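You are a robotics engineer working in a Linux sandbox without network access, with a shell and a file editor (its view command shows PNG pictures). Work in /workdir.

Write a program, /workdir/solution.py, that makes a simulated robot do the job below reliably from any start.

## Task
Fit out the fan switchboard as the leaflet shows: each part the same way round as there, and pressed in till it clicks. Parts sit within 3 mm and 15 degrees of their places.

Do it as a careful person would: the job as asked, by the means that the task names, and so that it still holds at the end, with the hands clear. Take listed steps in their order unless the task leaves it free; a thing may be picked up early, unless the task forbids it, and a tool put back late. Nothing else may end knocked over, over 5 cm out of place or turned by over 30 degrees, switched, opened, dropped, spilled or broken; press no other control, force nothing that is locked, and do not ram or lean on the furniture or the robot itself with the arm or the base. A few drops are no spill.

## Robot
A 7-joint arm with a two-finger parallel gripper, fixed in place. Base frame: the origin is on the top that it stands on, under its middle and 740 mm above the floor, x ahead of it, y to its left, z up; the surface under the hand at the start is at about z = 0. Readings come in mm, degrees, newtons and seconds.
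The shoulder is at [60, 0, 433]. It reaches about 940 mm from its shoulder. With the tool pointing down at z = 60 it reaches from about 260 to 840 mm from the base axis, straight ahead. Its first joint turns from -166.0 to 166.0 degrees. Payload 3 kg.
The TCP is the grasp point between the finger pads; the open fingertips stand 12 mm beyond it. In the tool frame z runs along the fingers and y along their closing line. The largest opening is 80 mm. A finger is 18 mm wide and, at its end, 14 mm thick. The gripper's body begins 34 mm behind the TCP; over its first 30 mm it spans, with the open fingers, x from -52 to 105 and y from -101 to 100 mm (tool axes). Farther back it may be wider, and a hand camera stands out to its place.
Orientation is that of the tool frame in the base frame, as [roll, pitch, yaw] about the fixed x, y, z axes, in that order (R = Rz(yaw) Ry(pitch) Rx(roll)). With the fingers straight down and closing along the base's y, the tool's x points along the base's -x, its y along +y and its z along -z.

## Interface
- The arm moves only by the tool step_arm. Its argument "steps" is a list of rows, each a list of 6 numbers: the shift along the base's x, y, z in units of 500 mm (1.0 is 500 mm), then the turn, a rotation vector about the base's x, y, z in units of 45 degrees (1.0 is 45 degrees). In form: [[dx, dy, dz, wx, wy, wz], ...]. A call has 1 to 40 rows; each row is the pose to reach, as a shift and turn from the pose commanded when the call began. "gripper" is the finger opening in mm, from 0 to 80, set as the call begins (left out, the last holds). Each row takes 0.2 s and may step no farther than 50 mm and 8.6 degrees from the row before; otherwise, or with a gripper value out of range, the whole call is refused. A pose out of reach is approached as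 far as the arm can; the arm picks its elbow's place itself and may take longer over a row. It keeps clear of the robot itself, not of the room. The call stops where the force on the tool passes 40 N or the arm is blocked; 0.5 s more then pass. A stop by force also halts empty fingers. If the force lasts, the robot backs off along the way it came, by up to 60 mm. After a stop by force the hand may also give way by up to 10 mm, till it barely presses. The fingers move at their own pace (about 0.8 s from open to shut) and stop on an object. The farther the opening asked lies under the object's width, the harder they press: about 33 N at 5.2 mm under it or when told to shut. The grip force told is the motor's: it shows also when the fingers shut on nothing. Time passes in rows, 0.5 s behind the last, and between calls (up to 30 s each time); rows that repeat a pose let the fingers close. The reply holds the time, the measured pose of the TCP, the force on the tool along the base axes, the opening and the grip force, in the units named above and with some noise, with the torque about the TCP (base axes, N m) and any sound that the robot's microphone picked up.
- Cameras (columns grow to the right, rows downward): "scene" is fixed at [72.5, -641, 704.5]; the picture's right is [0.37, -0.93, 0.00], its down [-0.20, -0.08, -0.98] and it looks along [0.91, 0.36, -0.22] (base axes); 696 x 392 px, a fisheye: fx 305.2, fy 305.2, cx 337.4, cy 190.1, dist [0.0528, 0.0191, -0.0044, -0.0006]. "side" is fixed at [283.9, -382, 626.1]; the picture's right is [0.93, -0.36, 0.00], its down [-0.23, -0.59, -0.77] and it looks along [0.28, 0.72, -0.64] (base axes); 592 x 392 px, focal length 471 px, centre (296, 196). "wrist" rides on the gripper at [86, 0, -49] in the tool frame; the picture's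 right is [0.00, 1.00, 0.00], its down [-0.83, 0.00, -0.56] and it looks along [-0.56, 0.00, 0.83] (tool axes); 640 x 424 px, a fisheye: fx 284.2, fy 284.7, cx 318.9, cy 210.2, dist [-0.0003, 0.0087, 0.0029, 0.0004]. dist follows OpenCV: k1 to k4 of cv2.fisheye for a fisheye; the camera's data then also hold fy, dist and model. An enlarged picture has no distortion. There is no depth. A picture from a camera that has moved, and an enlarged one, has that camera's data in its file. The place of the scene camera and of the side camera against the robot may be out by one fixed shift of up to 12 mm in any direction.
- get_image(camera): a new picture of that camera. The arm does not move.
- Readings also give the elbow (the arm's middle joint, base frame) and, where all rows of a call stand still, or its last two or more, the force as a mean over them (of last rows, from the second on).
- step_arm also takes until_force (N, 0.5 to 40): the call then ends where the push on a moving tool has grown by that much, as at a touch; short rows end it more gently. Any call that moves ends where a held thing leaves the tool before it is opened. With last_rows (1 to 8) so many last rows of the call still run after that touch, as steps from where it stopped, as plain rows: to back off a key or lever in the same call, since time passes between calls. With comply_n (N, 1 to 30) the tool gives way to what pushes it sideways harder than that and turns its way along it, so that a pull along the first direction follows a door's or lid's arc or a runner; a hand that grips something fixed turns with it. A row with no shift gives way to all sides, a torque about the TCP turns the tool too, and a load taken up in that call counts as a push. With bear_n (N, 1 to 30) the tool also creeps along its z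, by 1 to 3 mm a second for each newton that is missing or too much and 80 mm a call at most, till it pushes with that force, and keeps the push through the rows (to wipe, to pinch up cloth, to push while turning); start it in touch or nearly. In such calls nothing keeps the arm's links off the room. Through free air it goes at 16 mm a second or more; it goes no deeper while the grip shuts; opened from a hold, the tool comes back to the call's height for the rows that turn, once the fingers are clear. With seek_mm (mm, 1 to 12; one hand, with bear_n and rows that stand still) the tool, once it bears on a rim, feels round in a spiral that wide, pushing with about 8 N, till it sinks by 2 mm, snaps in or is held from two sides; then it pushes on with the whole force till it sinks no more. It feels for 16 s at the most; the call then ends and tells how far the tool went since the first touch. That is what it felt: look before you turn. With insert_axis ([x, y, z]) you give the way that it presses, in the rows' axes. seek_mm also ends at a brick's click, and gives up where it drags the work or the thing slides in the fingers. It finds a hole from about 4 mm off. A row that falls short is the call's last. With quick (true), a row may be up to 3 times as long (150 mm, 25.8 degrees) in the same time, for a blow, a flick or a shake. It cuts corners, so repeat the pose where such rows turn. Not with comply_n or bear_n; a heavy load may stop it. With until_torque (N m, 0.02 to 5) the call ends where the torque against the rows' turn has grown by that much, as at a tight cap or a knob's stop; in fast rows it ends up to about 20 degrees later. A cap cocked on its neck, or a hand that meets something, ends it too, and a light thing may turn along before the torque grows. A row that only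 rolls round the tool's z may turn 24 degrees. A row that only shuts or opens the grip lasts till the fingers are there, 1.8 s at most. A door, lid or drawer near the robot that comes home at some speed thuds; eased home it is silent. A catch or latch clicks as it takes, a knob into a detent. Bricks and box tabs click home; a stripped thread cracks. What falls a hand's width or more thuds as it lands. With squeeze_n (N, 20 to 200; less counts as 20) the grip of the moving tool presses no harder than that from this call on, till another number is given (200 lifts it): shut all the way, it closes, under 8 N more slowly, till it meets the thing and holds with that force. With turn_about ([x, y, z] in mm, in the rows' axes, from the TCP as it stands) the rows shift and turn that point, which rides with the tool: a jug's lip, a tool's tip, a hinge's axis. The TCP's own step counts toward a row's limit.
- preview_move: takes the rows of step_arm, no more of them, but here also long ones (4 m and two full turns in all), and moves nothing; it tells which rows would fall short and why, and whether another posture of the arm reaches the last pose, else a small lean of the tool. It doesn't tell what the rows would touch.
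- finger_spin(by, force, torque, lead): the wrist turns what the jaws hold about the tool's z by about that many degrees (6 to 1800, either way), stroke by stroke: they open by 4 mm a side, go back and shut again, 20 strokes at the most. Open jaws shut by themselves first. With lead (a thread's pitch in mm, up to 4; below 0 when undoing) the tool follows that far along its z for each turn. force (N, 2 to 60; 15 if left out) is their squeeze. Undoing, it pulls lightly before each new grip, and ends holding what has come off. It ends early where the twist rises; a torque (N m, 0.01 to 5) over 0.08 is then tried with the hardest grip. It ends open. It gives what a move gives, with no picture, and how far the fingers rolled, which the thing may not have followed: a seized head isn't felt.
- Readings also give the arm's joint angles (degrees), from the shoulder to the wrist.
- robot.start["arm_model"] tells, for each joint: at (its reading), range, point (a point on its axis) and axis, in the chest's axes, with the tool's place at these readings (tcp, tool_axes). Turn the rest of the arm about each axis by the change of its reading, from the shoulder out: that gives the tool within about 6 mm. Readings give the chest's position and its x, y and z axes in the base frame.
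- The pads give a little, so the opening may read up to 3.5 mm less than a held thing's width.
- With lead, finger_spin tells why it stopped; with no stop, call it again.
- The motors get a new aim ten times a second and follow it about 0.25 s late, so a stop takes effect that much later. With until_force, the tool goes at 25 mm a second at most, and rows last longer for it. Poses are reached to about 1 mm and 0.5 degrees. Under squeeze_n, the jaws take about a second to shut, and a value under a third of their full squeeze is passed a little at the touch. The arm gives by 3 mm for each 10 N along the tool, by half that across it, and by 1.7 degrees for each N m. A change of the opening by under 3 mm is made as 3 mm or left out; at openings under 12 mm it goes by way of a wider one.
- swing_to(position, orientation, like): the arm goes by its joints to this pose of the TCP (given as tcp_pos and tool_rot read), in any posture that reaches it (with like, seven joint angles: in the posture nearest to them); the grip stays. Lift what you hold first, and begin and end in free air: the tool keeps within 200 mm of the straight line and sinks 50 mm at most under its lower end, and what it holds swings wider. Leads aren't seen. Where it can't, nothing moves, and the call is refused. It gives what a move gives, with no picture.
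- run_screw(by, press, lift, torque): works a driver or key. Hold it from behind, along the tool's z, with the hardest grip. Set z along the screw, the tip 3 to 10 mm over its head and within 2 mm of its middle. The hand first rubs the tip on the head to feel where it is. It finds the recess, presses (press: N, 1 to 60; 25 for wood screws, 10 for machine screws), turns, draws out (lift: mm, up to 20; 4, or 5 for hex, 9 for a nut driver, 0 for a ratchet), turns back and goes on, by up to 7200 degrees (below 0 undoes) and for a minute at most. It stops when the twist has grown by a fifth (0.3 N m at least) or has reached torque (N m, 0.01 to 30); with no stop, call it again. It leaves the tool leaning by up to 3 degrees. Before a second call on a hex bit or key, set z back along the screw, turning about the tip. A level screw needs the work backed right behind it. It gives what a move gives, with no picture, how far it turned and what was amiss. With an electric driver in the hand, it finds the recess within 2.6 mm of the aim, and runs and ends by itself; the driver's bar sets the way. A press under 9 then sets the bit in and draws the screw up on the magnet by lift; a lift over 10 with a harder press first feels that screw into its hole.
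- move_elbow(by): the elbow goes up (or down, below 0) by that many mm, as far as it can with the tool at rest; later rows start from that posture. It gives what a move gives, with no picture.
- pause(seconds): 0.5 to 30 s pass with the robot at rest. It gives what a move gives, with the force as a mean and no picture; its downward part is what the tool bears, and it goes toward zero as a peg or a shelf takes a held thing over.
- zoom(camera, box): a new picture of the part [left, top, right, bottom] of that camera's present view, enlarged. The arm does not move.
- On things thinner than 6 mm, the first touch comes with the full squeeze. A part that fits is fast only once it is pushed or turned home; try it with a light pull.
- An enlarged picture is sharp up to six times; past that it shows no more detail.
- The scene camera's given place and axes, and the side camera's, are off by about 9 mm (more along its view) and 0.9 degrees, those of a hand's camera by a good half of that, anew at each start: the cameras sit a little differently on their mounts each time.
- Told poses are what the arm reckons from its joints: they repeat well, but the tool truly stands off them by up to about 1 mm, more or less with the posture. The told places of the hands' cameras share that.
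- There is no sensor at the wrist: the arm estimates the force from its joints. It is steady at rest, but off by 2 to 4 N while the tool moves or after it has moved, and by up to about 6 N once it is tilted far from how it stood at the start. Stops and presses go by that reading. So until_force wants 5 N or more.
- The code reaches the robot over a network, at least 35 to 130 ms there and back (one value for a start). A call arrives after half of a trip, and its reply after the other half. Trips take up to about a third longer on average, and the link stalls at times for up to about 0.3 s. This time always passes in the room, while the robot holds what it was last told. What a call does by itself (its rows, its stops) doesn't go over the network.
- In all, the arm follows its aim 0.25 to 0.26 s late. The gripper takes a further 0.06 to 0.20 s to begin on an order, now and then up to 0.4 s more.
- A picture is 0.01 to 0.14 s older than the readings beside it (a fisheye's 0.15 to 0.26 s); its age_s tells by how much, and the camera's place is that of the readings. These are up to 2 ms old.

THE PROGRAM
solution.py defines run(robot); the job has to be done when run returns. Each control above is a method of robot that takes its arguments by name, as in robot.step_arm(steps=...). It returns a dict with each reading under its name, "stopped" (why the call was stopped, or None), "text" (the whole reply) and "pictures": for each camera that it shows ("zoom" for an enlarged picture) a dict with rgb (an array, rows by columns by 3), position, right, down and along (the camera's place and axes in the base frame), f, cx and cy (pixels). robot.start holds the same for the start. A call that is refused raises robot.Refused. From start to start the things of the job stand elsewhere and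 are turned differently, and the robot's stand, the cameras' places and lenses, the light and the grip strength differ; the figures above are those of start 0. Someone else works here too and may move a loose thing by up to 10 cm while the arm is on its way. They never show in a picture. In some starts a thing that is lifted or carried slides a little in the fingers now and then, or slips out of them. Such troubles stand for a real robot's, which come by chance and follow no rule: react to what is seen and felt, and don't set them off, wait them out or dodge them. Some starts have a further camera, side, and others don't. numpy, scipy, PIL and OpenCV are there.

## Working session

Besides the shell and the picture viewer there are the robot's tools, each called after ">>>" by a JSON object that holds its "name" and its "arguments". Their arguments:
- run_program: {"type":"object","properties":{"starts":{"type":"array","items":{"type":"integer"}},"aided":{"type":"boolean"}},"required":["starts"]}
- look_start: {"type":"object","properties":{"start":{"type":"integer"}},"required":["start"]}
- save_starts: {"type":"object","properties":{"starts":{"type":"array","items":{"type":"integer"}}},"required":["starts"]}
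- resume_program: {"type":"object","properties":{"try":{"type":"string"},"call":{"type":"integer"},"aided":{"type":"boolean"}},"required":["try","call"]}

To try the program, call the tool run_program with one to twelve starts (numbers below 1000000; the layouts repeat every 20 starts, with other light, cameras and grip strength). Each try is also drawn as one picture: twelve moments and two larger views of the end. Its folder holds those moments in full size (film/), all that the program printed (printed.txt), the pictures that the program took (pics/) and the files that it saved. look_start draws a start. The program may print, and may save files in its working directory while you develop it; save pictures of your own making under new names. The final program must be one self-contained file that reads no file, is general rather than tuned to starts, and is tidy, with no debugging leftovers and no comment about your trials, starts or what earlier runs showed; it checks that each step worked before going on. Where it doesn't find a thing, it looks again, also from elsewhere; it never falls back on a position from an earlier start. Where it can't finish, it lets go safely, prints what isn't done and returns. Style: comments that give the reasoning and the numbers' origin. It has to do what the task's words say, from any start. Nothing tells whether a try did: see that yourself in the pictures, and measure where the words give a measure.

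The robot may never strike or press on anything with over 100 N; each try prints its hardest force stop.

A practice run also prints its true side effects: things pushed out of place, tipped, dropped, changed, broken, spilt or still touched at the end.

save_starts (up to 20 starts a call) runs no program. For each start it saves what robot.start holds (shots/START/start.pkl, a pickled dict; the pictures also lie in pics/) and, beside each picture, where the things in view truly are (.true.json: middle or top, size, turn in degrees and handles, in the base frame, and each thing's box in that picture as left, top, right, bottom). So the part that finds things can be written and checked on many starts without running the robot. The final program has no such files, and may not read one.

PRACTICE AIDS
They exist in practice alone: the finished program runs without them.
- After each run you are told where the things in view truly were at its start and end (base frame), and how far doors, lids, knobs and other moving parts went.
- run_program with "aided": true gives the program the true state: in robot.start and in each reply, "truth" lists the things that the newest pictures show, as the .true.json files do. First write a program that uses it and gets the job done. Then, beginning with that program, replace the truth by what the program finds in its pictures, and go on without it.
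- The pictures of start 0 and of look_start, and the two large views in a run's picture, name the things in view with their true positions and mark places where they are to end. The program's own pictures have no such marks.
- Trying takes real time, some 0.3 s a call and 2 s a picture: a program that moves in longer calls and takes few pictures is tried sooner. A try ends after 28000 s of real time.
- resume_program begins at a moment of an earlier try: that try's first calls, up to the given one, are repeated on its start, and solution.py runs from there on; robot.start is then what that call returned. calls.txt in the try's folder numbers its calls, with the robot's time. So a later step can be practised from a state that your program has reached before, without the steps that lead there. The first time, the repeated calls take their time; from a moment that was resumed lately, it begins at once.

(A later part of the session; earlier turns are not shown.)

```bash
cd /workdir; python sm.py 015
```

```text
## runs/015_start1 25 moves 11 fitted 20 pv calls 824 cpu 90 ['mount [ 0.9  2.3 -2.2] [ 0.2 -0.2 -0.4] 12 parts leaflet [709.3 -43.7   0. ] up1.00 y-45']
    line_up 179 in hand [-0.7 0.3 -3.2] [-0. 0.8 0. ] [0.89, 0.9] home [-1.6 -1. 42.5] [ 0.2 -0.7 0.3]
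    call 545 t 879.2 {} [641.0, 402.9, 46.2] F [1.8, 0.4, -2.2] w 0.0 stopped in row 8: the held thing left the tool; the commanded pose is now the measured one
    SETBACK 545 in travel the arm was stopped: stopped in row 8: the held thing left the tool; the commanded pose is now the measured one
    line_up 610 in hand [-2.6 -0.1 -2.5] [-0.1 8.7 0. ] [0.74, 0.9] home [ 2.1 0.9 32.3] [ 0.1 -8.5 0.4]
    call 614 t 1008.2 {'bear_n': 30, 'seek_mm': 3} [486.4, 107.2, 75.8] F [0.2, 1.2, -0.3] w 31.0 went: [-1.8, -2.1, -3.0]|stopped in row 10: it sank and bears again, or is held from two sides; the commanded pose 
    press 617 False [ 0.6 -0.3 -5.3] [ 0.3 0.3 -0.9] F [-2.3, -1.2, 6.2]
    line_up 622 in hand [ 5.6 0.3 -1.2] [ 0. -8.2 0. ] [0.67, 0.99] home [ 5.8 -0.3 32.7] [-0.1 8.2 0.2]
    call 626 t 1026.6 {'bear_n': 30, 'seek_mm': 3} [489.9, 110.2, 70.1] F [1.1, 2.9, -0.6] w 31.0 went: [1.4, 1.6, -9.7]|heard: snap|stopped in row 10: the force on the tool passed its limit at 42 N (the readings 
    line_up 652 in hand [-0.7 0.1 -4.2] [-0.1 -0.2 0.1] [0.6, 0.9] home [-0.2 -0.5 41.2] [-0.1 0.4 -0.2]
    call 678 t 1122.5 {} [404.5, -75.2, 37.1] F [1.5, 1.3, -1.1] w 9.4 stopped in row 8: the held thing left the tool; the commanded pose is now the measured one
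    SETBACK 678 in travel the arm was stopped: stopped in row 8: the held thing left the tool; the commanded pose is now the measured one
## runs/015_start2 26 moves 12 fitted 0 pv calls 634 cpu 67 ['mount [-1.5 -0.4 -1. ] [-0.2  0.6 -0.1] 12 parts leaflet [591.2 -73.5   0. ] up1.00 y-41']
    press 631 False [-2.5 1.1 2.6] [-0.1 -0.3 0.5] F [-1.4, 0.3, 9.2]
## runs/015_start3 38 moves 11 fitted 4 pv calls 730 cpu 74 ['mount [-1.4  3.3  5.5] [ 0.3 -0.3 -0.5] 12 parts leaflet [567.1 395.    0. ] up1.00 y-5']
    SETBACK 572 in advance the black dimmer knob cannot be got at
    SETBACK 579 in advance the black dimmer knob cannot be got at
    SETBACK 586 in advance the black dimmer knob cannot be got at
    SETBACK 593 in advance the black dimmer knob cannot be got at
    SETBACK 602 in advance the black dimmer knob cannot be got at
    SETBACK 609 in advance the black dimmer knob cannot be got at
    SETBACK 616 in advance the black dimmer knob cannot be got at
    SETBACK 625 in advance the black dimmer knob cannot be got at
    SETBACK 636 in advance the black dimmer knob cannot be got at
    SETBACK 643 in advance the black dimmer knob cannot be got at
    SETBACK 652 in advance the black dimmer knob cannot be got at
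    SETBACK 659 in advance the black dimmer knob cannot be got at
    SETBACK 668 in advance the black dimmer knob cannot be got at
    SETBACK 675 in advance the black dimmer knob cannot be got at
## runs/015_start4 103 moves 4 fitted 0 pv calls 816 cpu 423 ['mount [  6.5  -2.  -16.2] [ 0.2 -0.  -0.2] 12 parts leaflet [ 568.9 -338.1    0. ] up1.00 y-2']
    SETBACK 127 in take the fingers did not close on the white switch as planned
    SETBACK 142 in carry there is no way to carry the part on
    SETBACK 169 in carry there is no way to carry the part on
    call 278 t 479.7 {'bear_n': 30, 'seek_mm': 3} [320.0, -334.2, 57.3] F [0.3, 2.3, 3.9] w 44.2 went: [1.6, 2.1, -6.4]|heard: snap|stopped in row 10: it sank and bears again, or is held from two sides; the comman
    SETBACK 352 in carry there is no way to carry the part on
    SETBACK 355 in carry there is no way to carry the part on
    SETBACK 359 in advance the ivory fuse holder cannot be got at
    SETBACK 362 in advance the ivory fuse holder cannot be got at
    SETBACK 365 in advance the ivory fuse holder cannot be got at
    SETBACK 368 in advance the ivory fuse holder cannot be got at
    SETBACK 371 in advance the ivory fuse holder cannot be got at
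    SETBACK 374 in advance the ivory fuse holder cannot be got at
    SETBACK 377 in advance the ivory fuse holder cannot be got at
    SETBACK 380 in advance the ivory fuse holder cannot be got at
    SETBACK 383 in advance the ivory fuse holder cannot be got at
    SETBACK 386 in advance the ivory fuse holder cannot be got at
    SETBACK 389 in advance the ivory fuse holder cannot be got at
    SETBACK 392 in advance the ivory fuse holder cannot be got at
    SETBACK 395 in advance the ivory fuse holder cannot be got at
    SETBACK 398 in advance the ivory fuse holder cannot be got at
    SETBACK 401 in advance the green fuse carrier cannot be got at
    SETBACK 404 in advance the green fuse carrier cannot be got at
    SETBACK 407 in advance the green fuse carrier cannot be got at
    SETBACK 410 in advance the green fuse carrier cannot be got at
    SETBACK 413 in advance the green fuse carrier cannot be got at
    SETBACK 416 in advance the green fuse carrier cannot be got at
    SETBACK 419 in advance the green fuse carrier cannot be got at
    SETBACK 422 in advance the green fuse carrier cannot be got at
    SETBACK 425 in advance the green fuse carrier cannot be got at
    SETBACK 428 in advance the green fuse carrier cannot be got at
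    SETBACK 431 in advance the green fuse carrier cannot be got at
    SETBACK 434 in advance the green fuse carrier cannot be got at
    SETBACK 437 in advance the green fuse carrier cannot be got at
    SETBACK 440 in advance the green fuse carrier cannot be got at
    SETBACK 443 in advance the cream fan regulator cannot be got at
    SETBACK 446 in advance the cream fan regulator cannot be got at
    SETBACK 449 in advance the cream fan regulator cannot be got at
    SETBACK 452 in advance the cream fan regulator cannot be got at
    SETBACK 455 in advance the cream fan regulator cannot be got at
    SETBACK 458 in advance the cream fan regulator cannot be got at
    SETBACK 461 in advance the cream fan regulator cannot be got at
    SETBACK 464 in advance the cream fan regulator cannot be got at
    SETBACK 467 in advance the cream fan regulator cannot be got at
    SETBACK 470 in advance the cream fan regulator cannot be got at
    SETBACK 473 in advance the cream fan regulator cannot be got at
    SETBACK 476 in advance the cream fan regulator cannot be got at
    SETBACK 479 in advance the cream fan regulator cannot be got at
    SETBACK 482 in advance the cream fan regulator cannot be got at
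    SETBACK 485 in advance the grey dimmer cannot be got at
    SETBACK 488 in advance the grey dimmer cannot be got at
    SETBACK 491 in advance the grey dimmer cannot be got at
    SETBACK 494 in advance the grey dimmer cannot be got at
    SETBACK 497 in advance the grey dimmer cannot be got at
    SETBACK 500 in advance the grey dimmer cannot be got at
    SETBACK 503 in advance the grey dimmer cannot be got at
    SETBACK 506 in advance the grey dimmer cannot be got at
    SETBACK 509 in advance the grey dimmer cannot be got at
    SETBACK 512 in advance the grey dimmer cannot be got at
    SETBACK 515 in advance the grey dimmer cannot be got at
    SETBACK 518 in advance the grey dimmer cannot be got at
    SETBACK 521 in advance the grey dimmer cannot be got at
    SETBACK 524 in advance the grey dimmer cannot be got at
    SETBACK 527 in advance the white socket cannot be got at
    SETBACK 530 in advance the white socket cannot be got at
    SETBACK 533 in advance the white socket cannot be got at
    SETBACK 536 in advance the white socket cannot be got at
    SETBACK 539 in advance the white socket cannot be got at
    SETBACK 542 in advance the white socket cannot be got at
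    SETBACK 545 in advance the white socket cannot be got at
    SETBACK 548 in advance the white socket cannot be got at
    SETBACK 551 in advance the white socket cannot be got at
    SETBACK 554 in advance the white socket cannot be got at
    SETBACK 557 in advance the white socket cannot be got at
    SETBACK 560 in advance the white socket cannot be got at
    SETBACK 563 in advance the white socket cannot be got at
    SETBACK 566 in advance the white socket cannot be got at
    SETBACK 569 in advance the black dimmer knob cannot be got at
    SETBACK 572 in advance the black dimmer knob cannot be got at
    SETBACK 575 in advance the black dimmer knob cannot be got at
    SETBACK 578 in advance the black dimmer knob cannot be got at
    SETBACK 581 in advance the black dimmer knob cannot be got at
    SETBACK 584 in advance the black dimmer knob cannot be got at
    SETBACK 587 in advance the black dimmer knob cannot be got at
    SETBACK 590 in advance the black dimmer knob cannot be got at
    SETBACK 593 in advance the black dimmer knob cannot be got at
    SETBACK 596 in advance the black dimmer knob cannot be got at
    SETBACK 599 in advance the black dimmer knob cannot be got at
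    SETBACK 602 in advance the black dimmer knob cannot be got at
    SETBACK 605 in advance the black dimmer knob cannot be got at
    SETBACK 608 in advance the black dimmer knob cannot be got at
    SETBACK 611 in advance the blue regulator knob cannot be got at
    SETBACK 614 in advance the blue regulator knob cannot be got at
    SETBACK 617 in advance the blue regulator knob cannot be got at
    line_up 642 in hand [0.3 0. 0. ] [-0.1 0.1 -6. ] [0.98, 0.98] home [-0.6 -0.3 33.8] [ 0. -0.1 -5.9]
    call 645 t 1307.1 {'bear_n': 30, 'seek_mm': 3} [249.5, -289.5, 56.4] F [-1.0, 1.1, 3.8] w 27.9 went: [2.9, -1.4, 0.0]|stopped in row 10: the force on the tool passed its limit at 58 N (the readings are from a
    press 648 False [-3.3 1.4 11.9] [-0. 0.1 -0.2] F [-0.9, 1.8, 2.8]
    SETBACK 651 in verify the blue regulator knob is not seen in its seat
```

```bash
cd /workdir; wc -l src/*.py dev_tail.py; cat src/s1_geometry.py src/s2_models.py
```

```text
  170 src/s1_geometry.py
  122 src/s2_models.py
  379 src/s3_vision.py
  200 src/s4_arm.py
  213 src/s5_bench.py
  180 src/s6_plan.py
  347 src/s7_job.py
  105 dev_tail.py
 1716 total
"""Fit out the fan switchboard as its leaflet shows.

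Only the wrist camera is used. The board is found first and serves to calibrate
that camera; then the bench is searched for the parts. A part that lies on its
side is stood up on a free spot, taken again from above, lined up with its seat
in one picture that shows both, and pressed in till it clicks.

Lengths are in mm, angles in degrees, forces in N. A pose is a 4 x 4 matrix, in
the robot's base frame unless said otherwise.
"""
import contextlib
import itertools

import cv2
import numpy as np
from scipy import fft, ndimage
from scipy.spatial import ConvexHull
from scipy.spatial.transform import Rotation


class Setback(Exception):
    """A step did not work out; the caller looks again and tries anew."""


# ---------------------------------------------------------------- geometry

X, Y, Z = np.eye(3)


def dot(a, b):
    return np.sum(a * b, -1)


def norm(v):
    return np.linalg.norm(v, axis=-1)


def unit(v):
    v = np.asarray(v, float)
    return v / np.maximum(norm(v), 1e-12)[..., None]


def heading(degrees):
    """The level unit vector (or vectors) at this bearing."""
    a = np.radians(degrees)
    return np.stack([np.cos(a), np.sin(a), 0 * a], -1)


def bearing(v):
    return np.degrees(np.arctan2(v[..., 1], v[..., 0]))


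def wrap(degrees):
    return (degrees + 180) % 360 - 180


def frame(origin, axes):
    T = np.eye(4)
    T[:3, :3], T[:3, 3] = axes, origin
    return T


def pose(shift=(0, 0, 0), turn=(0, 0, 0)):
    """The pose with this origin, turned by this rotation vector."""
    return frame(shift, Rotation.from_rotvec(turn, degrees=True).as_matrix())


def turn_of(T):
    return Rotation.from_matrix(T[..., :3, :3]).as_rotvec(degrees=True)


def inverse(T):
    return np.linalg.inv(T)


def apply(T, points):
    return points @ np.swapaxes(T[..., :3, :3], -1, -2) + (T[:3, 3] if T.ndim == 2 else T[:, None, :3, 3])


def raised(T, height):
    return pose(height * Z) @ T


def difference(a, b):
    """The shift and the rotation vector that lead from pose a to pose b."""
    return b[:3, 3] - a[:3, 3], turn_of(b @ inverse(a))


def tipping(a, b):
    """The shortest rotation vector that turns direction a into direction b."""
    axis = np.cross(a, b)
    angle = np.degrees(np.arctan2(norm(axis), a @ b))
    return (unit(axis) if norm(axis) > 1e-9 else Y) * angle


class Solid:
    """A convex body of one colour: the hull of `core`, rounded off by `fillet`."""

    def __init__(self, core, colour=None, fillet=0.0):
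        core = np.array(core, float)
        self.core, self.colour, self.fillet = core, colour, fillet
        low, high = core.min(0), core.max(0)
        self.corners = core + fillet * (2 * core - low - high) / (high - low)
        self.span = low[2] - fillet, high[2] + fillet
        hull = ConvexHull(core)
        self.volume = hull.volume
        self.planes = np.unique(hull.equations.round(5), axis=0)
        self.faces = []
        for plane in self.planes:
            face = self.corners[abs(core @ plane[:3] + plane[3]) < 0.01]
            spokes = face - face.mean(0)
            angles = np.arctan2(np.cross(spokes[0], spokes) @ plane[:3], spokes @ spokes[0])
            self.faces.append(face[np.argsort(angles)])
        normals = hull.equations[:, :3]
        self.edges = np.array([
            (core[triangle[k - 1]], core[triangle[k - 2]], normals[i], normals[j])
            for i, triangle in enumerate(hull.simplices) for k, j in enumerate(hull.neighbors[i])
            if j > i and normals[i] @ normals[j] < 0.9999])

    def shifted(self, by):
        return Solid(self.core + by, self.colour, self.fillet)

    def hides(self, points, eye, margin=0.0):
        """Whether the sight line from the eye to each point runs through the solid."""
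        outside = points @ self.planes[:, :3].T + self.planes[:, 3] - 0.7 * self.fillet - margin + 0.02
        rate = (eye - points) @ self.planes[:, :3].T
        crossing = -outside / np.where(rate == 0, 1e-9, rate)
        return np.where(rate < 0, crossing, 0).max(1).clip(0) < np.where(rate >= 0, crossing, 1).min(1)


def block(width, length, bottom, top, colour=None, fillet=0.0, at=(0, 0)):
    return Solid([(at[0] + a * (width / 2 - fillet), at[1] + b * (length / 2 - fillet), z)
                  for a in (-1, 1) for b in (-1, 1) for z in (bottom + fillet, top - fillet)], colour, fillet)


def plug(width, length, height, chamfer, chamfer_height, colour):
    """A block whose lower edges are chamfered, to lead it into its hole."""
    return Solid([(a * (width / 2 - inset), b * (length / 2 - inset), z) for a in (-1, 1) for b in (-1, 1)
                  for inset, z in ((chamfer, 0), (0, chamfer_height), (0, height))], colour)


def drum(diameter, bottom, top, colour=None, fillet=0.0, at=(0, 0), sides=24):
    ring = heading(np.arange(sides) * 360 / sides) * (diameter / 2 - fillet)
    return Solid([(at[0] + x, at[1] + y, z) for x, y, _ in ring for z in (bottom + fillet, top - fillet)],
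                 colour, fillet)


def outline(solids, eye, spacing):
    """Points on the outlines and sharp creases that the eye sees, and the ways across those lines."""
    points, across = [], []
    for solid in solids:
        start, end, left, right = solid.edges.transpose(1, 0, 2)
        sight = unit(eye - start)
        left_seen, right_seen = dot(left, sight) > 0, dot(right, sight) > 0
        crease = left_seen & (dot(left, right) < 0.85) & (solid.fillet < 0.4)
        side = np.cross(end - start, sight)
        counts = np.maximum(1, norm(side) // spacing).astype(int) * ((left_seen != right_seen) | crease)
        edge = np.repeat(np.arange(len(counts)), counts)
        along = (np.arange(len(edge)) - (np.cumsum(counts) - counts)[edge] + 0.5) / counts[edge]
        outward = (unit(side) * np.where(dot(side, left + right) > 0, 1, -1)[:, None])[edge]
        spots = start[edge] + (end - start)[edge] * along[:, None] + solid.fillet * outward
        seen = np.ones(len(edge), bool)
        for other in solids:
            if other is not solid:
                seen &= ~other.hides(spots, eye)
        points.append(spots[seen])
        across.append(outward[seen])
    return np.vstack(points), np.vstack(across)


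# ---------------------------------------------------------------- the things
# Sizes are measured on close-up pictures. A part's frame has its origin in the
# middle of its foot, z toward its face, and x and y as the board's when fitted.

class Kind:
    """The shape of a part, and how it is held and told apart from its turned twins.

    skirt: height of the edge that comes to rest on its seat; the fingertips must stay above it
    depth: how far it slides in, or on, till it is home
    turns: turns about z that leave the outline the same
    marks: painted patches that show which way round it is
    """

    def __init__(self, name, solids, skirt, depth, turns, marks=()):
        self.name, self.solids, self.marks = name, solids, list(marks)
        self.skirt, self.depth, self.turns = skirt, depth, list(turns)
        self.round = len(self.turns) > 4
        self.corners = np.vstack([solid.corners for solid in solids])
        self.middle = np.average([solid.corners.mean(0) for solid in solids], 0, [s.volume for s in solids])
        self.radius = norm(self.corners - self.middle).max()
        # The ways it can lie, each as the direction that then points down: upright
        # first, then on a side, on an end and on its face.
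        planes = ConvexHull(self.corners).equations
        self.downs = []
        for down in (-Z, X, Y, Z + 0.2 * X):
            for _ in range(5):
                rate = planes[:, :3] @ down
                way = -(planes[:, :3] @ self.middle + planes[:, 3]) / np.maximum(rate, 1e-6)
                down = planes[np.argmin(way), :3]
            if all(down @ other < 0.98 and not (self.round and abs(down[2] - other[2]) < 0.1)
                   for other in self.downs):
                self.downs.append(down)

    def resting(self, down, spot, yaw):
        """The pose in which it lies with `down` downward and its middle over the spot."""
        T = pose(turn=yaw * Z) @ pose(turn=tipping(down, -Z))
        T[:3, 3] = spot - np.append(apply(T, self.middle)[:2], apply(T, self.corners)[:, 2].min())
        return T

    def settled(self, T):
        """The pose that it drops into when it is let go on the table, nearly at rest."""
        downs = [pose(turn=turn * Z)[:3, :3] @ down for down in self.downs for turn in self.turns]
        down = min((T[:3, :3] @ down for down in downs), key=lambda down: down[2])
        foot = apply(T, self.middle) * (1, 1, 0)
        T = pose(foot, tipping(down, -Z)) @ pose(-foot) @ T
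        return raised(T, -apply(T, self.corners)[:, 2].min())


def module(width, colour, fillet=0.8):
    """A dark body that goes into the board, under a flange that stays on top."""
    return [plug(width - 4, 39, 20, 1.5, 3, 'dark'), block(width, 45, 20, 30, colour, fillet)]


def patch(corners, height, colour):
    return Solid([(x, y, height + dz) for x, y in corners for dz in (0, 0.05)], colour)


SHAFT = drum(6, 30, 40, 'metal', 0.5, sides=12)
ROCKER = Solid([(x, y, z) for x in (-8, 8) for y, z in ((-16.6, 30), (-16.6, 30.3), (15.8, 35), (16.5, 30))], 'white')
HALF_TURNS, QUARTER_TURNS, ANY_TURN = range(0, 360, 180), range(0, 360, 90), range(0, 360, 3)

SWITCH = Kind('white switch', module(23, 'white') + [ROCKER], 20, 20, HALF_TURNS,
              [block(16, 4, 30, 30.05, 'red', at=(0, -19.5))])
INDICATOR = Kind('red indicator', module(23, 'red') + [block(13.7, 26, 30, 34, 'red', 1.0)], 20, 20, HALF_TURNS)
HOLDER = Kind('ivory fuse holder', module(23, 'ivory', 0.3) + [block(12.7, 26.6, 30, 30.05, 'pocket')],
              20, 20, HALF_TURNS)
CARRIER = Kind('green fuse carrier', [plug(12, 26, 10, 1.2, 2.5, 'brass'), block(16, 32, 10, 26, 'green', 1.5)],
               10, 10, HALF_TURNS)
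REGULATOR = Kind('cream fan regulator', module(46, 'ivory') + [SHAFT], 20, 20, QUARTER_TURNS,
                 [patch([(-3.6, 21.7), (3.6, 21.7), (0, 16)], 30, 'red')])
DIMMER = Kind('grey dimmer', module(23, 'grey') + [SHAFT], 20, 20, HALF_TURNS)
SOCKET = Kind('white socket', module(46, 'white'), 20, 20, QUARTER_TURNS,
              [drum(size, 30, 30.05, 'dark', at=at, sides=12)
               for size, at in ((9, (0, 10.8)), (6.5, (-9.2, -7.4)), (6.5, (9.2, -7.4)))])
BLACK_KNOB = Kind('black dimmer knob', [drum(18, 0, 16, 'dark', 1.0)], 0, 10, ANY_TURN)
BLUE_KNOB = Kind('blue regulator knob', [drum(29, 0, 16, 'blue', 1.0)], 0, 10, ANY_TURN,
                 [block(3, 13.5, 16, 16.05, 'white', at=(0, 6.75))])

# The leaflet's steps in their order, with the place of each part's foot in the board's
# frame: origin on the table under its middle, x to the right as in the leaflet, y toward
# the row of switches. The last entry is the step whose part carries this one.
STEPS = [(SWITCH, (-75, 36, 24), None), (SWITCH, (-45, 36, 24), None), (SWITCH, (-15, 36, 24), None),
         (SWITCH, (15, 36, 24), None), (INDICATOR, (45, 36, 24), None), (HOLDER, (75, 36, 24), None),
         (CARRIER, (75, 36, 44), 5), (REGULATOR, (-63, -36, 24), None), (DIMMER, (0, -36, 24), None),
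         (SOCKET, (63, -36, 24), None), (BLACK_KNOB, (0, -36, 54), 8), (BLUE_KNOB, (-63, -36, 54), 7)]
KINDS = list(dict.fromkeys(kind for kind, _, _ in STEPS))

BOARD_TOP = 44
BOX = block(220, 160, 0, BOARD_TOP, 'wood')
CLEATS = [block(256, 122, 0, 11), block(182, 196, 0, 11)]
# The sharp lines on the board's top: its rim and its holes, each 0.6 wider than the body it takes.
BOARD_LINES = [block(216, 156, BOARD_TOP - 0.05, BOARD_TOP)] + [
    block(np.ptp(kind.solids[0].corners[:, 0]) + 0.6, 39.6, BOARD_TOP, BOARD_TOP + 0.05, at=place[:2])
    for kind, place, base in STEPS if base is None]

# The leaflet leans back at 60 degrees on a prop; its frame's origin is the middle of its front edge.
LEAFLET_WIDTH, LEAFLET_DEPTH, LEAFLET_HEIGHT, LEAFLET_SLOPE = 420, 193, 265, np.tan(np.radians(60))
LEAFLET = Solid([(x, y, z) for x in (-LEAFLET_WIDTH / 2, LEAFLET_WIDTH / 2)
                 for y, z in ((0, 0), (LEAFLET_DEPTH, 0), (LEAFLET_HEIGHT / LEAFLET_SLOPE, LEAFLET_HEIGHT))])

# In the base frame: the plate that the robot stands on, the pedestal under it and the robot's column.
STAND = [block(345, 347, 68, 100, at=(-22.5, 48.5)), drum(250, 0, 68, sides=12), drum(210, 100, 480, sides=12)]


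def hand_solids(opening):
    """The fingers and what stands behind them, in the tool's frame."""
    fingers = [Solid([(a * half_width, side * (opening / 2 + out), z) for a in (-1, 1)
                      for half_width, thickness, z in ((6.5, 12, 12), (9, 14, 9.5), (10.5, 26, -34))
                      for out in (0, thickness)]) for side in (-1, 1)]
    return fingers + HAND_BODY


HAND_BODY = [
    Solid([(a * x, b * 101, z) for a in (-1, 1) for b in (-1, 1)
           for x, z in ((18, -34), (21, -45), (27, -90), (31, -100))]),
    block(24, 25, -86, -49, at=(-40, 0)),
    Solid([(x, y, z) for y in (-15, 15)
           for x, z in ((96, -55), (111, -75), (91, -88), (75, -68), (25, -80), (25, -95))]),
    drum(90, -160, -100, sides=12)]
FINGERTIP, PAD_MIDDLE, FULL_OPENING = 12, 3, 80
```

```bash
cd /workdir; cat src/s3_vision.py
```

```text
# ---------------------------------------------------------------- seeing

def camera_pose(picture):
    return frame(picture['position'], np.c_[picture['right'], picture['down'], picture['along']])


def pixels(lens, local):
    """Where points, given in the camera's axes, show in a picture made with this lens."""
    x, y, z = np.moveaxis(local, -1, 0)
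    if lens.get('model') == 'fisheye':
        off_axis = np.hypot(x, y) + 1e-9
        angle = np.arctan2(off_axis, z)
        scale = angle * np.polyval([*lens['dist'][::-1], 1], angle ** 2) / off_axis
    else:
        scale = 1 / np.maximum(z, 1e-3)
    return np.stack([lens['cx'] - 0.5 + lens['f'] * scale * x,
                     lens['cy'] - 0.5 + lens.get('fy', lens['f']) * scale * y], -1)


def shade_of(rgb):
    """Log brightness and the log ratios red : green and blue : green. Against the table's
    own shade these hardly change with exposure, light and colour cast."""
    red, green, blue = np.moveaxis(rgb + 8, -1, 0)
    return np.log(np.stack([(red + green + blue) / 3, red / green, blue / green], -1))


# Shades relative to the table's, from pictures under many lights. For each colour: the ranges
# of brightness, red and blue on faces that look up, then on steep faces.
SHADES = {
    'table': [((-0.7, 0.5), (-0.04, 0.04), (-0.04, 0.03))] * 2,
    'dark': [((-0.85, -0.05), (0.16, 0.27), (0.04, 0.15)), ((-1.7, -0.8), (0.06, 0.19), (-0.04, 0.09))],
    'white': [((0.6, 1.1), (0.17, 0.26), (0.05, 0.12)), ((-0.3, 0.7), (0.15, 0.24), (-0.02, 0.08))],
    'grey': [((0.05, 0.45), (0.18, 0.24), (0.1, 0.16)), ((-0.55, 0.15), (0.12, 0.21), (0.06, 0.14))],
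    'ivory': [((0.35, 1.0), (0.24, 0.3), (-0.1, -0.03)), ((-0.4, 0.55), (0.17, 0.27), (-0.17, -0.06))],
    'pocket': [((-1.1, 0.5), (0.22, 0.31), (-0.13, -0.02))] * 2,
    'metal': [((-0.3, 1.0), (0.11, 0.29), (-0.14, 0.15))] * 2,
    'red': [((-0.35, 0.4), (0.7, 1.5), (-0.07, 0.1)), ((-1.1, 0.1), (0.7, 1.55), (-0.13, 0.04))],
    'green': [((-0.25, 0.35), (-0.42, -0.15), (-0.33, -0.14)), ((-1.2, -0.3), (-0.52, -0.2), (-0.36, -0.2))],
    'brass': [((-0.1, 0.9), (0.2, 0.38), (-0.46, -0.18)), ((-0.9, -0.1), (0.03, 0.25), (-0.55, -0.33))],
    'blue': [((-0.1, 0.5), (-0.25, 0.1), (0.28, 0.62)), ((-1.1, -0.3), (-0.33, -0.12), (0.3, 0.57))],
    'wood': [((-0.9, 0.0), (0.38, 0.6), (-0.15, 0.0)), ((-1.2, -0.2), (0.3, 0.6), (-0.3, 0.0))],
}
SHADE_SLACK = np.array([0.15, 0.03, 0.03])


def misfit(shades, colour, steep=False):
    """How far shades lie outside a colour's range: 0 inside it, 1 at three times the slack or more."""
    low, high = np.array(SHADES[colour][int(steep)]).T
    excess = np.maximum(low - shades, shades - high).clip(0) / SHADE_SLACK
    return np.minimum(dot(excess, excess) / 9, 1)


class View:
    """A picture of the wrist camera, and where that camera stood."""

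    def __init__(self, picture, tool, opening, mount):
        self.picture, self.tool = picture, tool
        self.rgb = cv2.GaussianBlur(picture['rgb'].astype(np.float32), (0, 0), 1.0)
        self.hand = [(solid, tool) for solid in hand_solids(opening)[:3]]
        self.correct(mount)
        # The table's shade is that of the commonest grey-green in the picture.
        shades = shade_of(self.rgb[::4, ::4]).reshape(-1, 3)
        self.table = np.array([4.6, -0.19, -0.12])
        for window in (0.12, 0.06, 0.04):
            alike = (abs(shades - self.table)[:, 1:] < window).all(1) & (shades[:, 0] > 3.6)
            if alike.any():
                self.table = np.median(shades[alike], 0)

    def correct(self, mount):
        """`mount` is the pose, in the tool's frame, by which the camera sits off its told place."""
        self.pose = self.tool @ mount @ inverse(self.tool) @ camera_pose(self.picture)
        self.eye = self.pose[:3, 3]

    def pixels(self, points):
        return pixels(self.picture, (points - self.eye) @ self.pose[:3, :3])

    def pixel_size(self, point):
        return norm(point - self.eye) / self.picture['f']

    def colours(self, points):
        """The colours seen at a two-dimensional array of points."""
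        return cv2.remap(self.rgb, self.pixels(points).astype(np.float32), None, cv2.INTER_CUBIC,
                         borderMode=cv2.BORDER_REPLICATE).clip(0, 255)

    def shades(self, points):
        return shade_of(self.colours(points)) - self.table

    def sees(self, points, blockers=(), margin=1.0):
        """Which points lie in the picture, hidden neither by the hand nor by a (solid, pose) blocker."""
        flat = points.reshape(-1, 3)
        where = self.pixels(flat)
        seen = ((where > 3) & (where < np.array(self.rgb.shape[1::-1]) - 4)).all(1)
        for solid, T in [*self.hand, *blockers]:
            back = inverse(T)
            seen[seen] = ~solid.hides(apply(back, flat[seen]), apply(back, self.eye), margin)
        return seen.reshape(points.shape[:-1])

    def outline(self, solids, T, blockers):
        size = max(np.ptp(solid.corners, axis=0).max() for solid in solids)
        points, across = outline(solids, apply(inverse(T), self.eye), min(size / 30, 5))
        points, across = apply(T, points), across @ T[:3, :3].T
        seen = self.sees(points, blockers)
        return points[seen], across[seen]

    def contrast(self, points, across, reach):
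        """The colour gradient, per pixel and relative to the brightness, along a line across each point."""
        pixel = self.pixel_size(points.mean(0))
        count = int(reach / (0.6 * pixel)) + 2
        offsets = np.arange(-count, count + 1) * 0.6 * pixel
        along = np.cross(across, unit(points - self.eye)) * 2 * pixel
        line = points[:, None] + across[:, None] * offsets[:, None]
        colour = sum(self.colours(line + side * along[:, None]) for side in (-1, 0, 1)) / 3
        gradient = norm(colour[:, 2:] - colour[:, :-2]) / 1.2
        level = ndimage.uniform_filter1d(colour.mean(2), 13, axis=1, mode='nearest')[:, 1:-1]
        return offsets[1:-1], gradient / (level + 25)


FAINT_EDGE = 0.02  # grain stays under this gradient


def nearest_edges(view, points, across, reach):
    """How far across each point the nearest strong edge lies; NaN where there is none."""
    offsets, contrast = view.contrast(points, across, reach)
    before, here, after = contrast[:, :-2], contrast[:, 1:-1], contrast[:, 2:]
    peaks = (here >= before) & (here > after) & (here > FAINT_EDGE)
    rating = peaks * np.sqrt(here) * np.exp(-1.5 * (offsets[1:-1] / reach) ** 2)
    best = np.arange(len(points)), rating.argmax(1)
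    between = (after - before)[best] / (2 * np.maximum((2 * here - before - after)[best], 1e-9))
    return np.where(peaks[best], offsets[1:-1][best[1]] + between * (offsets[1] - offsets[0]), np.nan)


def fit_edges(view, solids, T, spread, pivot=None, blockers=()):
    """Move a model till its edges lie on the picture's. Gives the pose and the share of edges found.

    `spread` tells how far off T may be: three shifts along the pivot frame's axes and three turns
    about them. The three loosest are searched on a grid, since an edge is easily mistaken for a
    parallel one; least squares then settle all six.
    """
    pivot = pose(apply(T, solids[0].corners.mean(0))) if pivot is None else pivot
    spread, change = np.array(spread, float), np.zeros(6)
    fine = max(0.35, 1.2 * view.pixel_size(pivot[:3, 3]))

    def model():
        moved = pivot @ pose(change[:3], change[3:]) @ inverse(pivot) @ T
        points, across = view.outline(solids, moved, blockers)
        lever = np.radians(np.cross(points - pivot[:3, 3], across))
        return moved, points, across, np.c_[across @ pivot[:3, :3], lever @ pivot[:3, :3]]

    for stage, extent in [('search', 1), ('search', 0.25), ('settle', 4), ('settle', 2.5), ('settle', 2)]:
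        _, points, across, effect = model()
        if len(points) < 12:
            return T, 0.0
        if stage == 'search':
            sway = spread * extent * abs(effect).max(0)
            trials = np.zeros((15 ** 3, 6))
            loosest = np.argsort(-sway)[:3]
            trials[:, loosest] = np.mgrid[-1:1:15j, -1:1:15j, -1:1:15j].reshape(3, -1).T * (spread * extent)[loosest]
            shifts = trials @ effect.T
            offsets, contrast = view.contrast(points, across, abs(shifts).max() + fine)
            step = offsets[1] - offsets[0]
            strength = ndimage.maximum_filter1d(contrast / (contrast + 3 * FAINT_EDGE),
                                                1 + 2 * int(sway.max() / 14 / step + 0.5), axis=1)
            scores = strength[np.arange(len(points)), np.rint((shifts - offsets[0]) / step).astype(int)].mean(1)
            far = (change + trials) / np.maximum(spread, 1e-6)
            change = change + trials[np.argmax(scores - 0.02 * dot(far, far))]
        else:
            found = nearest_edges(view, points, across, extent * fine)
            effect, found = effect[np.isfinite(found)], found[np.isfinite(found)]
            # Points on one edge err together, so all of them count as 30 independent ones.
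            prior, step = np.diag(4 / np.maximum(spread, 1e-3) ** 2), np.zeros(6)
            for _ in range(6):
                weight = 30 / len(points) * (2 / fine) ** 2 / (1 + ((found - effect @ step) / (extent * fine / 4)) ** 2)
                step = np.linalg.solve(effect.T * weight @ effect + prior, effect.T * weight @ found - prior @ change)
            change = change + step
    moved, points, across, _ = model()
    if len(points) < 12:
        return T, 0.0
    return moved, np.mean(abs(nearest_edges(view, points, across, 2 * fine)) < fine)


def level_grid(centre, count, cell):
    """A square of points in a level plane; rows run along y and columns along x."""
    steps = (np.arange(count) - count // 2) * cell
    return centre + steps[None, :, None] * X + steps[:, None, None] * Y


def paint(solids, T, eye, grid, cell):
    """The model as the eye sees it against a level grid: a mask for each (colour, steep)."""
    local_eye = apply(inverse(T), eye)
    canvas, labels = np.zeros(grid.shape[:2], np.uint8), {}
    # The solids are stacked along the part's z, so the farthest along z is painted first.
    for solid in sorted(solids, key=lambda s: -abs(local_eye[2] - np.clip(local_eye[2], *s.span))):
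        for plane, face in zip(solid.planes, solid.faces):
            if plane[:3] @ local_eye + plane[3] > 0:
                rays = apply(T, face) - eye
                spots = eye + rays * ((grid[0, 0, 2] - eye[2]) / np.minimum(rays[:, 2], -1e-3))[:, None]
                label = labels.setdefault((solid.colour, T[2, :3] @ plane[:3] < 0.6), len(labels) + 1)
                corners = ((spots - grid[0, 0])[:, :2] / cell * 16).clip(-1e5, 1e5).astype(np.int32)
                cv2.fillConvexPoly(canvas, corners, label, cv2.LINE_8, 4)
    return {key: canvas == label for key, label in labels.items()}


class Patch:
    """The picture's shades on a level grid, for sliding painted models over them."""

    def __init__(self, view, centre, cell, blockers=(), backdrop=('table',), count=128):
        self.view, self.cell, self.grid = view, cell, level_grid(centre, count, cell)
        self.shades, self.seen = view.shades(self.grid), view.sees(self.grid, blockers)
        # Shadows and pools of light change the brightness from place to place.
        table = self.seen & (misfit(self.shades, 'table') < 0.1)
        if table.mean() > 0.1:
            self.shades = self.shades - np.median(self.shades[table], 0)
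        # A cell speaks for a model where it has the model's colour, and against it where it has
        # another one, most of all the backdrop's.
        self.backdrop = np.min([misfit(self.shades, colour) for colour in backdrop], 0).clip(0, 0.65)
        self.spectra = {}
        shifts = fft.fftfreq(count, 1 / count) * cell
        self.shifts = shifts[None, :, None] * X + shifts[:, None, None] * Y
        self.distances = norm(self.shifts)

    def shows(self, colour, reach):
        """Whether a fingernail's area of this colour lies within reach of the middle."""
        alike = np.minimum(misfit(self.shades, colour), misfit(self.shades, colour, True)) < self.backdrop - 0.3
        return (alike & self.seen & (fft.fftshift(self.distances) < reach)).sum() * self.cell ** 2 > 60

    def spectrum(self, key):
        if key not in self.spectra:
            gain = (self.backdrop - misfit(self.shades, *key)) / 0.65 * self.seen
            self.spectra[key] = fft.rfft2(gain.astype(np.float32))
        return self.spectra[key]

    def backdrop_shares(self, solids, T):
        """How much of the model's place shows only the backdrop, and how much of a ring round it does.

        Round the model, what blockers hide counts as backdrop and what lies outside the picture does not.
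        """
        inside = np.any([*paint(solids, T, self.view.eye, self.grid, self.cell).values()], 0)
        gap = ndimage.distance_transform_edt(~inside) * self.cell
        bare = self.backdrop < 0.4
        return bare[inside].mean(), ((bare | ~self.seen) & self.view.sees(self.grid))[(gap > 2) & (gap < 8)].mean()

    def slide(self, solids, T, reach):
        """Shift a model to its best place: the area that speaks for it, that area's share, the pose."""
        masks = paint(solids, T, self.view.eye, self.grid, self.cell)
        scores = fft.irfft2(sum(self.spectrum(key) * fft.rfft2(mask.astype(np.float32)).conj()
                                for key, mask in masks.items()))
        best = np.unravel_index(np.argmax(np.where(self.distances <= reach, scores, -np.inf)), scores.shape)
        area = sum(mask.sum() for mask in masks.values())
        return scores[best] * self.cell ** 2, scores[best] / max(area, 1), pose(self.shifts[best]) @ T


# Weights on log red, green and blue that make a mark of each colour stand out from its ground by about 1.
MARK_WEIGHTS = {'red': (1, -1, 0), 'dark': (-0.3, -0.3, -0.3), 'white': (1, 0, 0)}


def read_marks(view, kind, T):
    """Of the poses that share this outline, the one that the part's marks show; None if they do not tell."""
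    if not kind.marks:
        return T
    if unit(view.eye - T[:3, 3]) @ T[:3, 2] < 0.2:
        return None
    spots = np.vstack([(mark.corners + 2 * mark.corners.mean(0)) / 3 for mark in kind.marks])
    twins = np.array([T @ pose(turn=turn * Z) for turn in kind.turns])
    points = apply(twins, spots)
    seen = view.sees(points)
    if seen.mean(1).min() < 0.5:
        return None
    strength = np.log(view.colours(points) + 8) @ MARK_WEIGHTS[kind.marks[0].colour]
    strength = (strength * seen).sum(1) / seen.sum(1)
    best = strength.argmax()
    rivals = abs(wrap(np.array(kind.turns) - kind.turns[best])) > 30
    return twins[best] if strength[best] - strength[rivals].max() > 0.3 else None


def settle(view, kind, T, blockers):
    """Fit a resting part's edges. It may lean a little more or less than its model, on a cleat for one."""
    spin = 0 if kind.round and abs(T[2, 2]) > 0.9 else 10
    return fit_edges(view, kind.solids, T, (4, 4, 0.7, 1, 1, spin), pose(apply(T, kind.middle)), blockers)


def locate(view, kinds, spot, reach, blockers=()):
    """The part, of one of these kinds, that rests within reach of the spot: its kind and pose, or None.

    Every way of lying is painted at every heading and slid over the colours; the best few are then
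    judged by their edges as well.
    """
    area = Patch(view, spot + 12 * Z, 1.25, blockers, ('table',) if spot[2] < 20 else ('table', 'wood'))
    guesses = []
    for kind in kinds:
        if area.shows(kind.solids[:2][-1].colour, reach + kind.radius):
            for down in kind.downs:
                span = 360 if abs(down[2]) < 0.999 else 1 if kind.round else 180
                slid = (area.slide(kind.solids, kind.resting(down, spot, yaw), reach) for yaw in range(0, span, 15))
                guesses.append((*max(slid, key=lambda guess: guess[0]), kind))
    guesses.sort(key=lambda guess: -guess[0])
    best, best_rating = None, 0
    for score, share, T, kind in guesses[:4]:
        if share > 0.3 and score > 0.7 * guesses[0][0]:
            T, support = settle(view, kind, T, blockers)
            score, share, _ = area.slide(kind.solids, T, 0)
            # A plain knob looks the same from either end, and parts seldom lie on their face.
            rating = score * support * (0.8 if T[2, 2] < -0.5 else 1)
            # A part stands free; what runs on past the outline belongs to something larger.
            if share > 0.45 and support > 0.55 and rating > best_rating and area.backdrop_shares(kind.solids, T)[1] > 0.55:
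                best, best_rating = (kind, T), rating
    return best


def board_guesses(view):
    """Rough poses of brown boxes of the board's size in a wide picture, the likeliest first."""
    grid = level_grid(BOARD_TOP * Z, 250, 8)
    brown = (misfit(view.shades(grid), 'wood') < 0.5) & view.sees(grid) & (norm(grid) < 900)
    density = cv2.blur(brown.astype(np.float32), (21, 21))
    guesses = []
    while density.max() > 0.3 and len(guesses) < 4:
        spot = grid[np.unravel_index(density.argmax(), density.shape)]
        density[norm(grid - spot) < 180] = 0
        area = Patch(view, spot, 4)
        guesses.append(max((area.slide([BOX], pose(spot - BOARD_TOP * Z, yaw * Z), 100) for yaw in range(0, 180, 5)),
                           key=lambda guess: guess[0]))
    return [T for _, share, T in sorted(guesses, key=lambda guess: -guess[0]) if share > 0.25]


def fit_board(view, guess):
    """The board's pose from a rough one that may be half a turn off; the holes tell which way round."""
    fits = []
    for turn in HALF_TURNS:
        T, _ = fit_edges(view, BOARD_LINES, guess @ pose(turn=turn * Z), (25, 25, 1, 0.2, 0.2, 8))
        fits.append(fit_edges(view, BOARD_LINES, T, (8, 8, 20, 1, 1, 1)))
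    return max(fits, key=lambda fit: fit[1])


def calibrate(views, board, mount):
    """The camera's mounting error and the board's pose that make all views of the board agree.

    The told mount is off by some 5 mm and half a degree, more than a hole's lead-in forgives.
    The board's size and height are known and views from different sides show the rest.
    """
    for _ in range(2):
        effects, gaps = [], []
        for view in views:
            view.correct(mount)
            seen_at, support = fit_edges(view, BOARD_LINES, board, (14, 14, 16, 1, 1, 1))
            seen_at, support = fit_edges(view, BOARD_LINES, seen_at, (3, 3, 4, 1, 1, 1))
            if support < 0.5:
                continue
            points, across = view.outline(BOARD_LINES, seen_at, ())
            axes, lever = view.tool[:3, :3], np.radians(np.cross(points - view.tool[:3, 3], across))
            board_turn = np.radians(np.cross(points - board[:3, 3], across))[:, 2]
            weight = np.sqrt(10 / len(points)) / 0.3
            effects.append(np.c_[-across @ axes, -lever @ axes, across[:, :2], board_turn] * weight)
            gaps.append(dot(points - apply(board @ inverse(seen_at), points), across) * weight)
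        if not gaps:
            raise Setback('the board could not be measured')
        prior = np.diag([1 / 6] * 3 + [1 / 0.5] * 3 + [1e-3] * 3)
        so_far = np.r_[mount[:3, 3], turn_of(mount), 0, 0, 0]
        step = np.linalg.lstsq(np.vstack([*effects, prior]), np.concatenate([*gaps, -prior @ so_far]), rcond=None)[0]
        mount = pose(step[:3], step[3:6]) @ mount
        board = pose((*step[6:8], 0)) @ board @ pose(turn=step[8] * Z)
    return board, mount


def find_leaflet(view, board):
    """The leaflet's pose, from its pale rim against the table behind the board; None if not seen."""
    half, slope = LEAFLET_WIDTH / 2, LEAFLET_SLOPE
    front, side = np.linspace(-half + 8, half - 8, 24), np.linspace(8, 50, 6)
    paper = np.array([(x, 3, 3 * slope) for x in front] + [(s * (half - 5), y, y * slope) for s in (-1, 1) for y in side])
    table = np.array([(x, -6, 0) for x in front] + [(s * (half + 8), y, 0) for s in (-1, 1) for y in side - 12])
    trials = np.array([board @ pose((x, y, 0), yaw * Z)
                       for x in range(-160, 161, 8) for y in range(140, 270, 3) for yaw in range(-12, 13, 2)])
    on_paper = view.shades(apply(trials, paper))
    pale = np.minimum(misfit(on_paper, 'table'), (on_paper[..., 0] / 0.25).clip(0, 1))
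    scores = pale.mean(1) - misfit(view.shades(apply(trials, table)), 'table').mean(1)
    if scores.max() < 0.5:
        return None
    best = trials[scores > scores.max() - 0.03]
    return frame(best[:, :3, 3].mean(0), Rotation.from_matrix(best[:, :3, :3]).mean().as_matrix())
```

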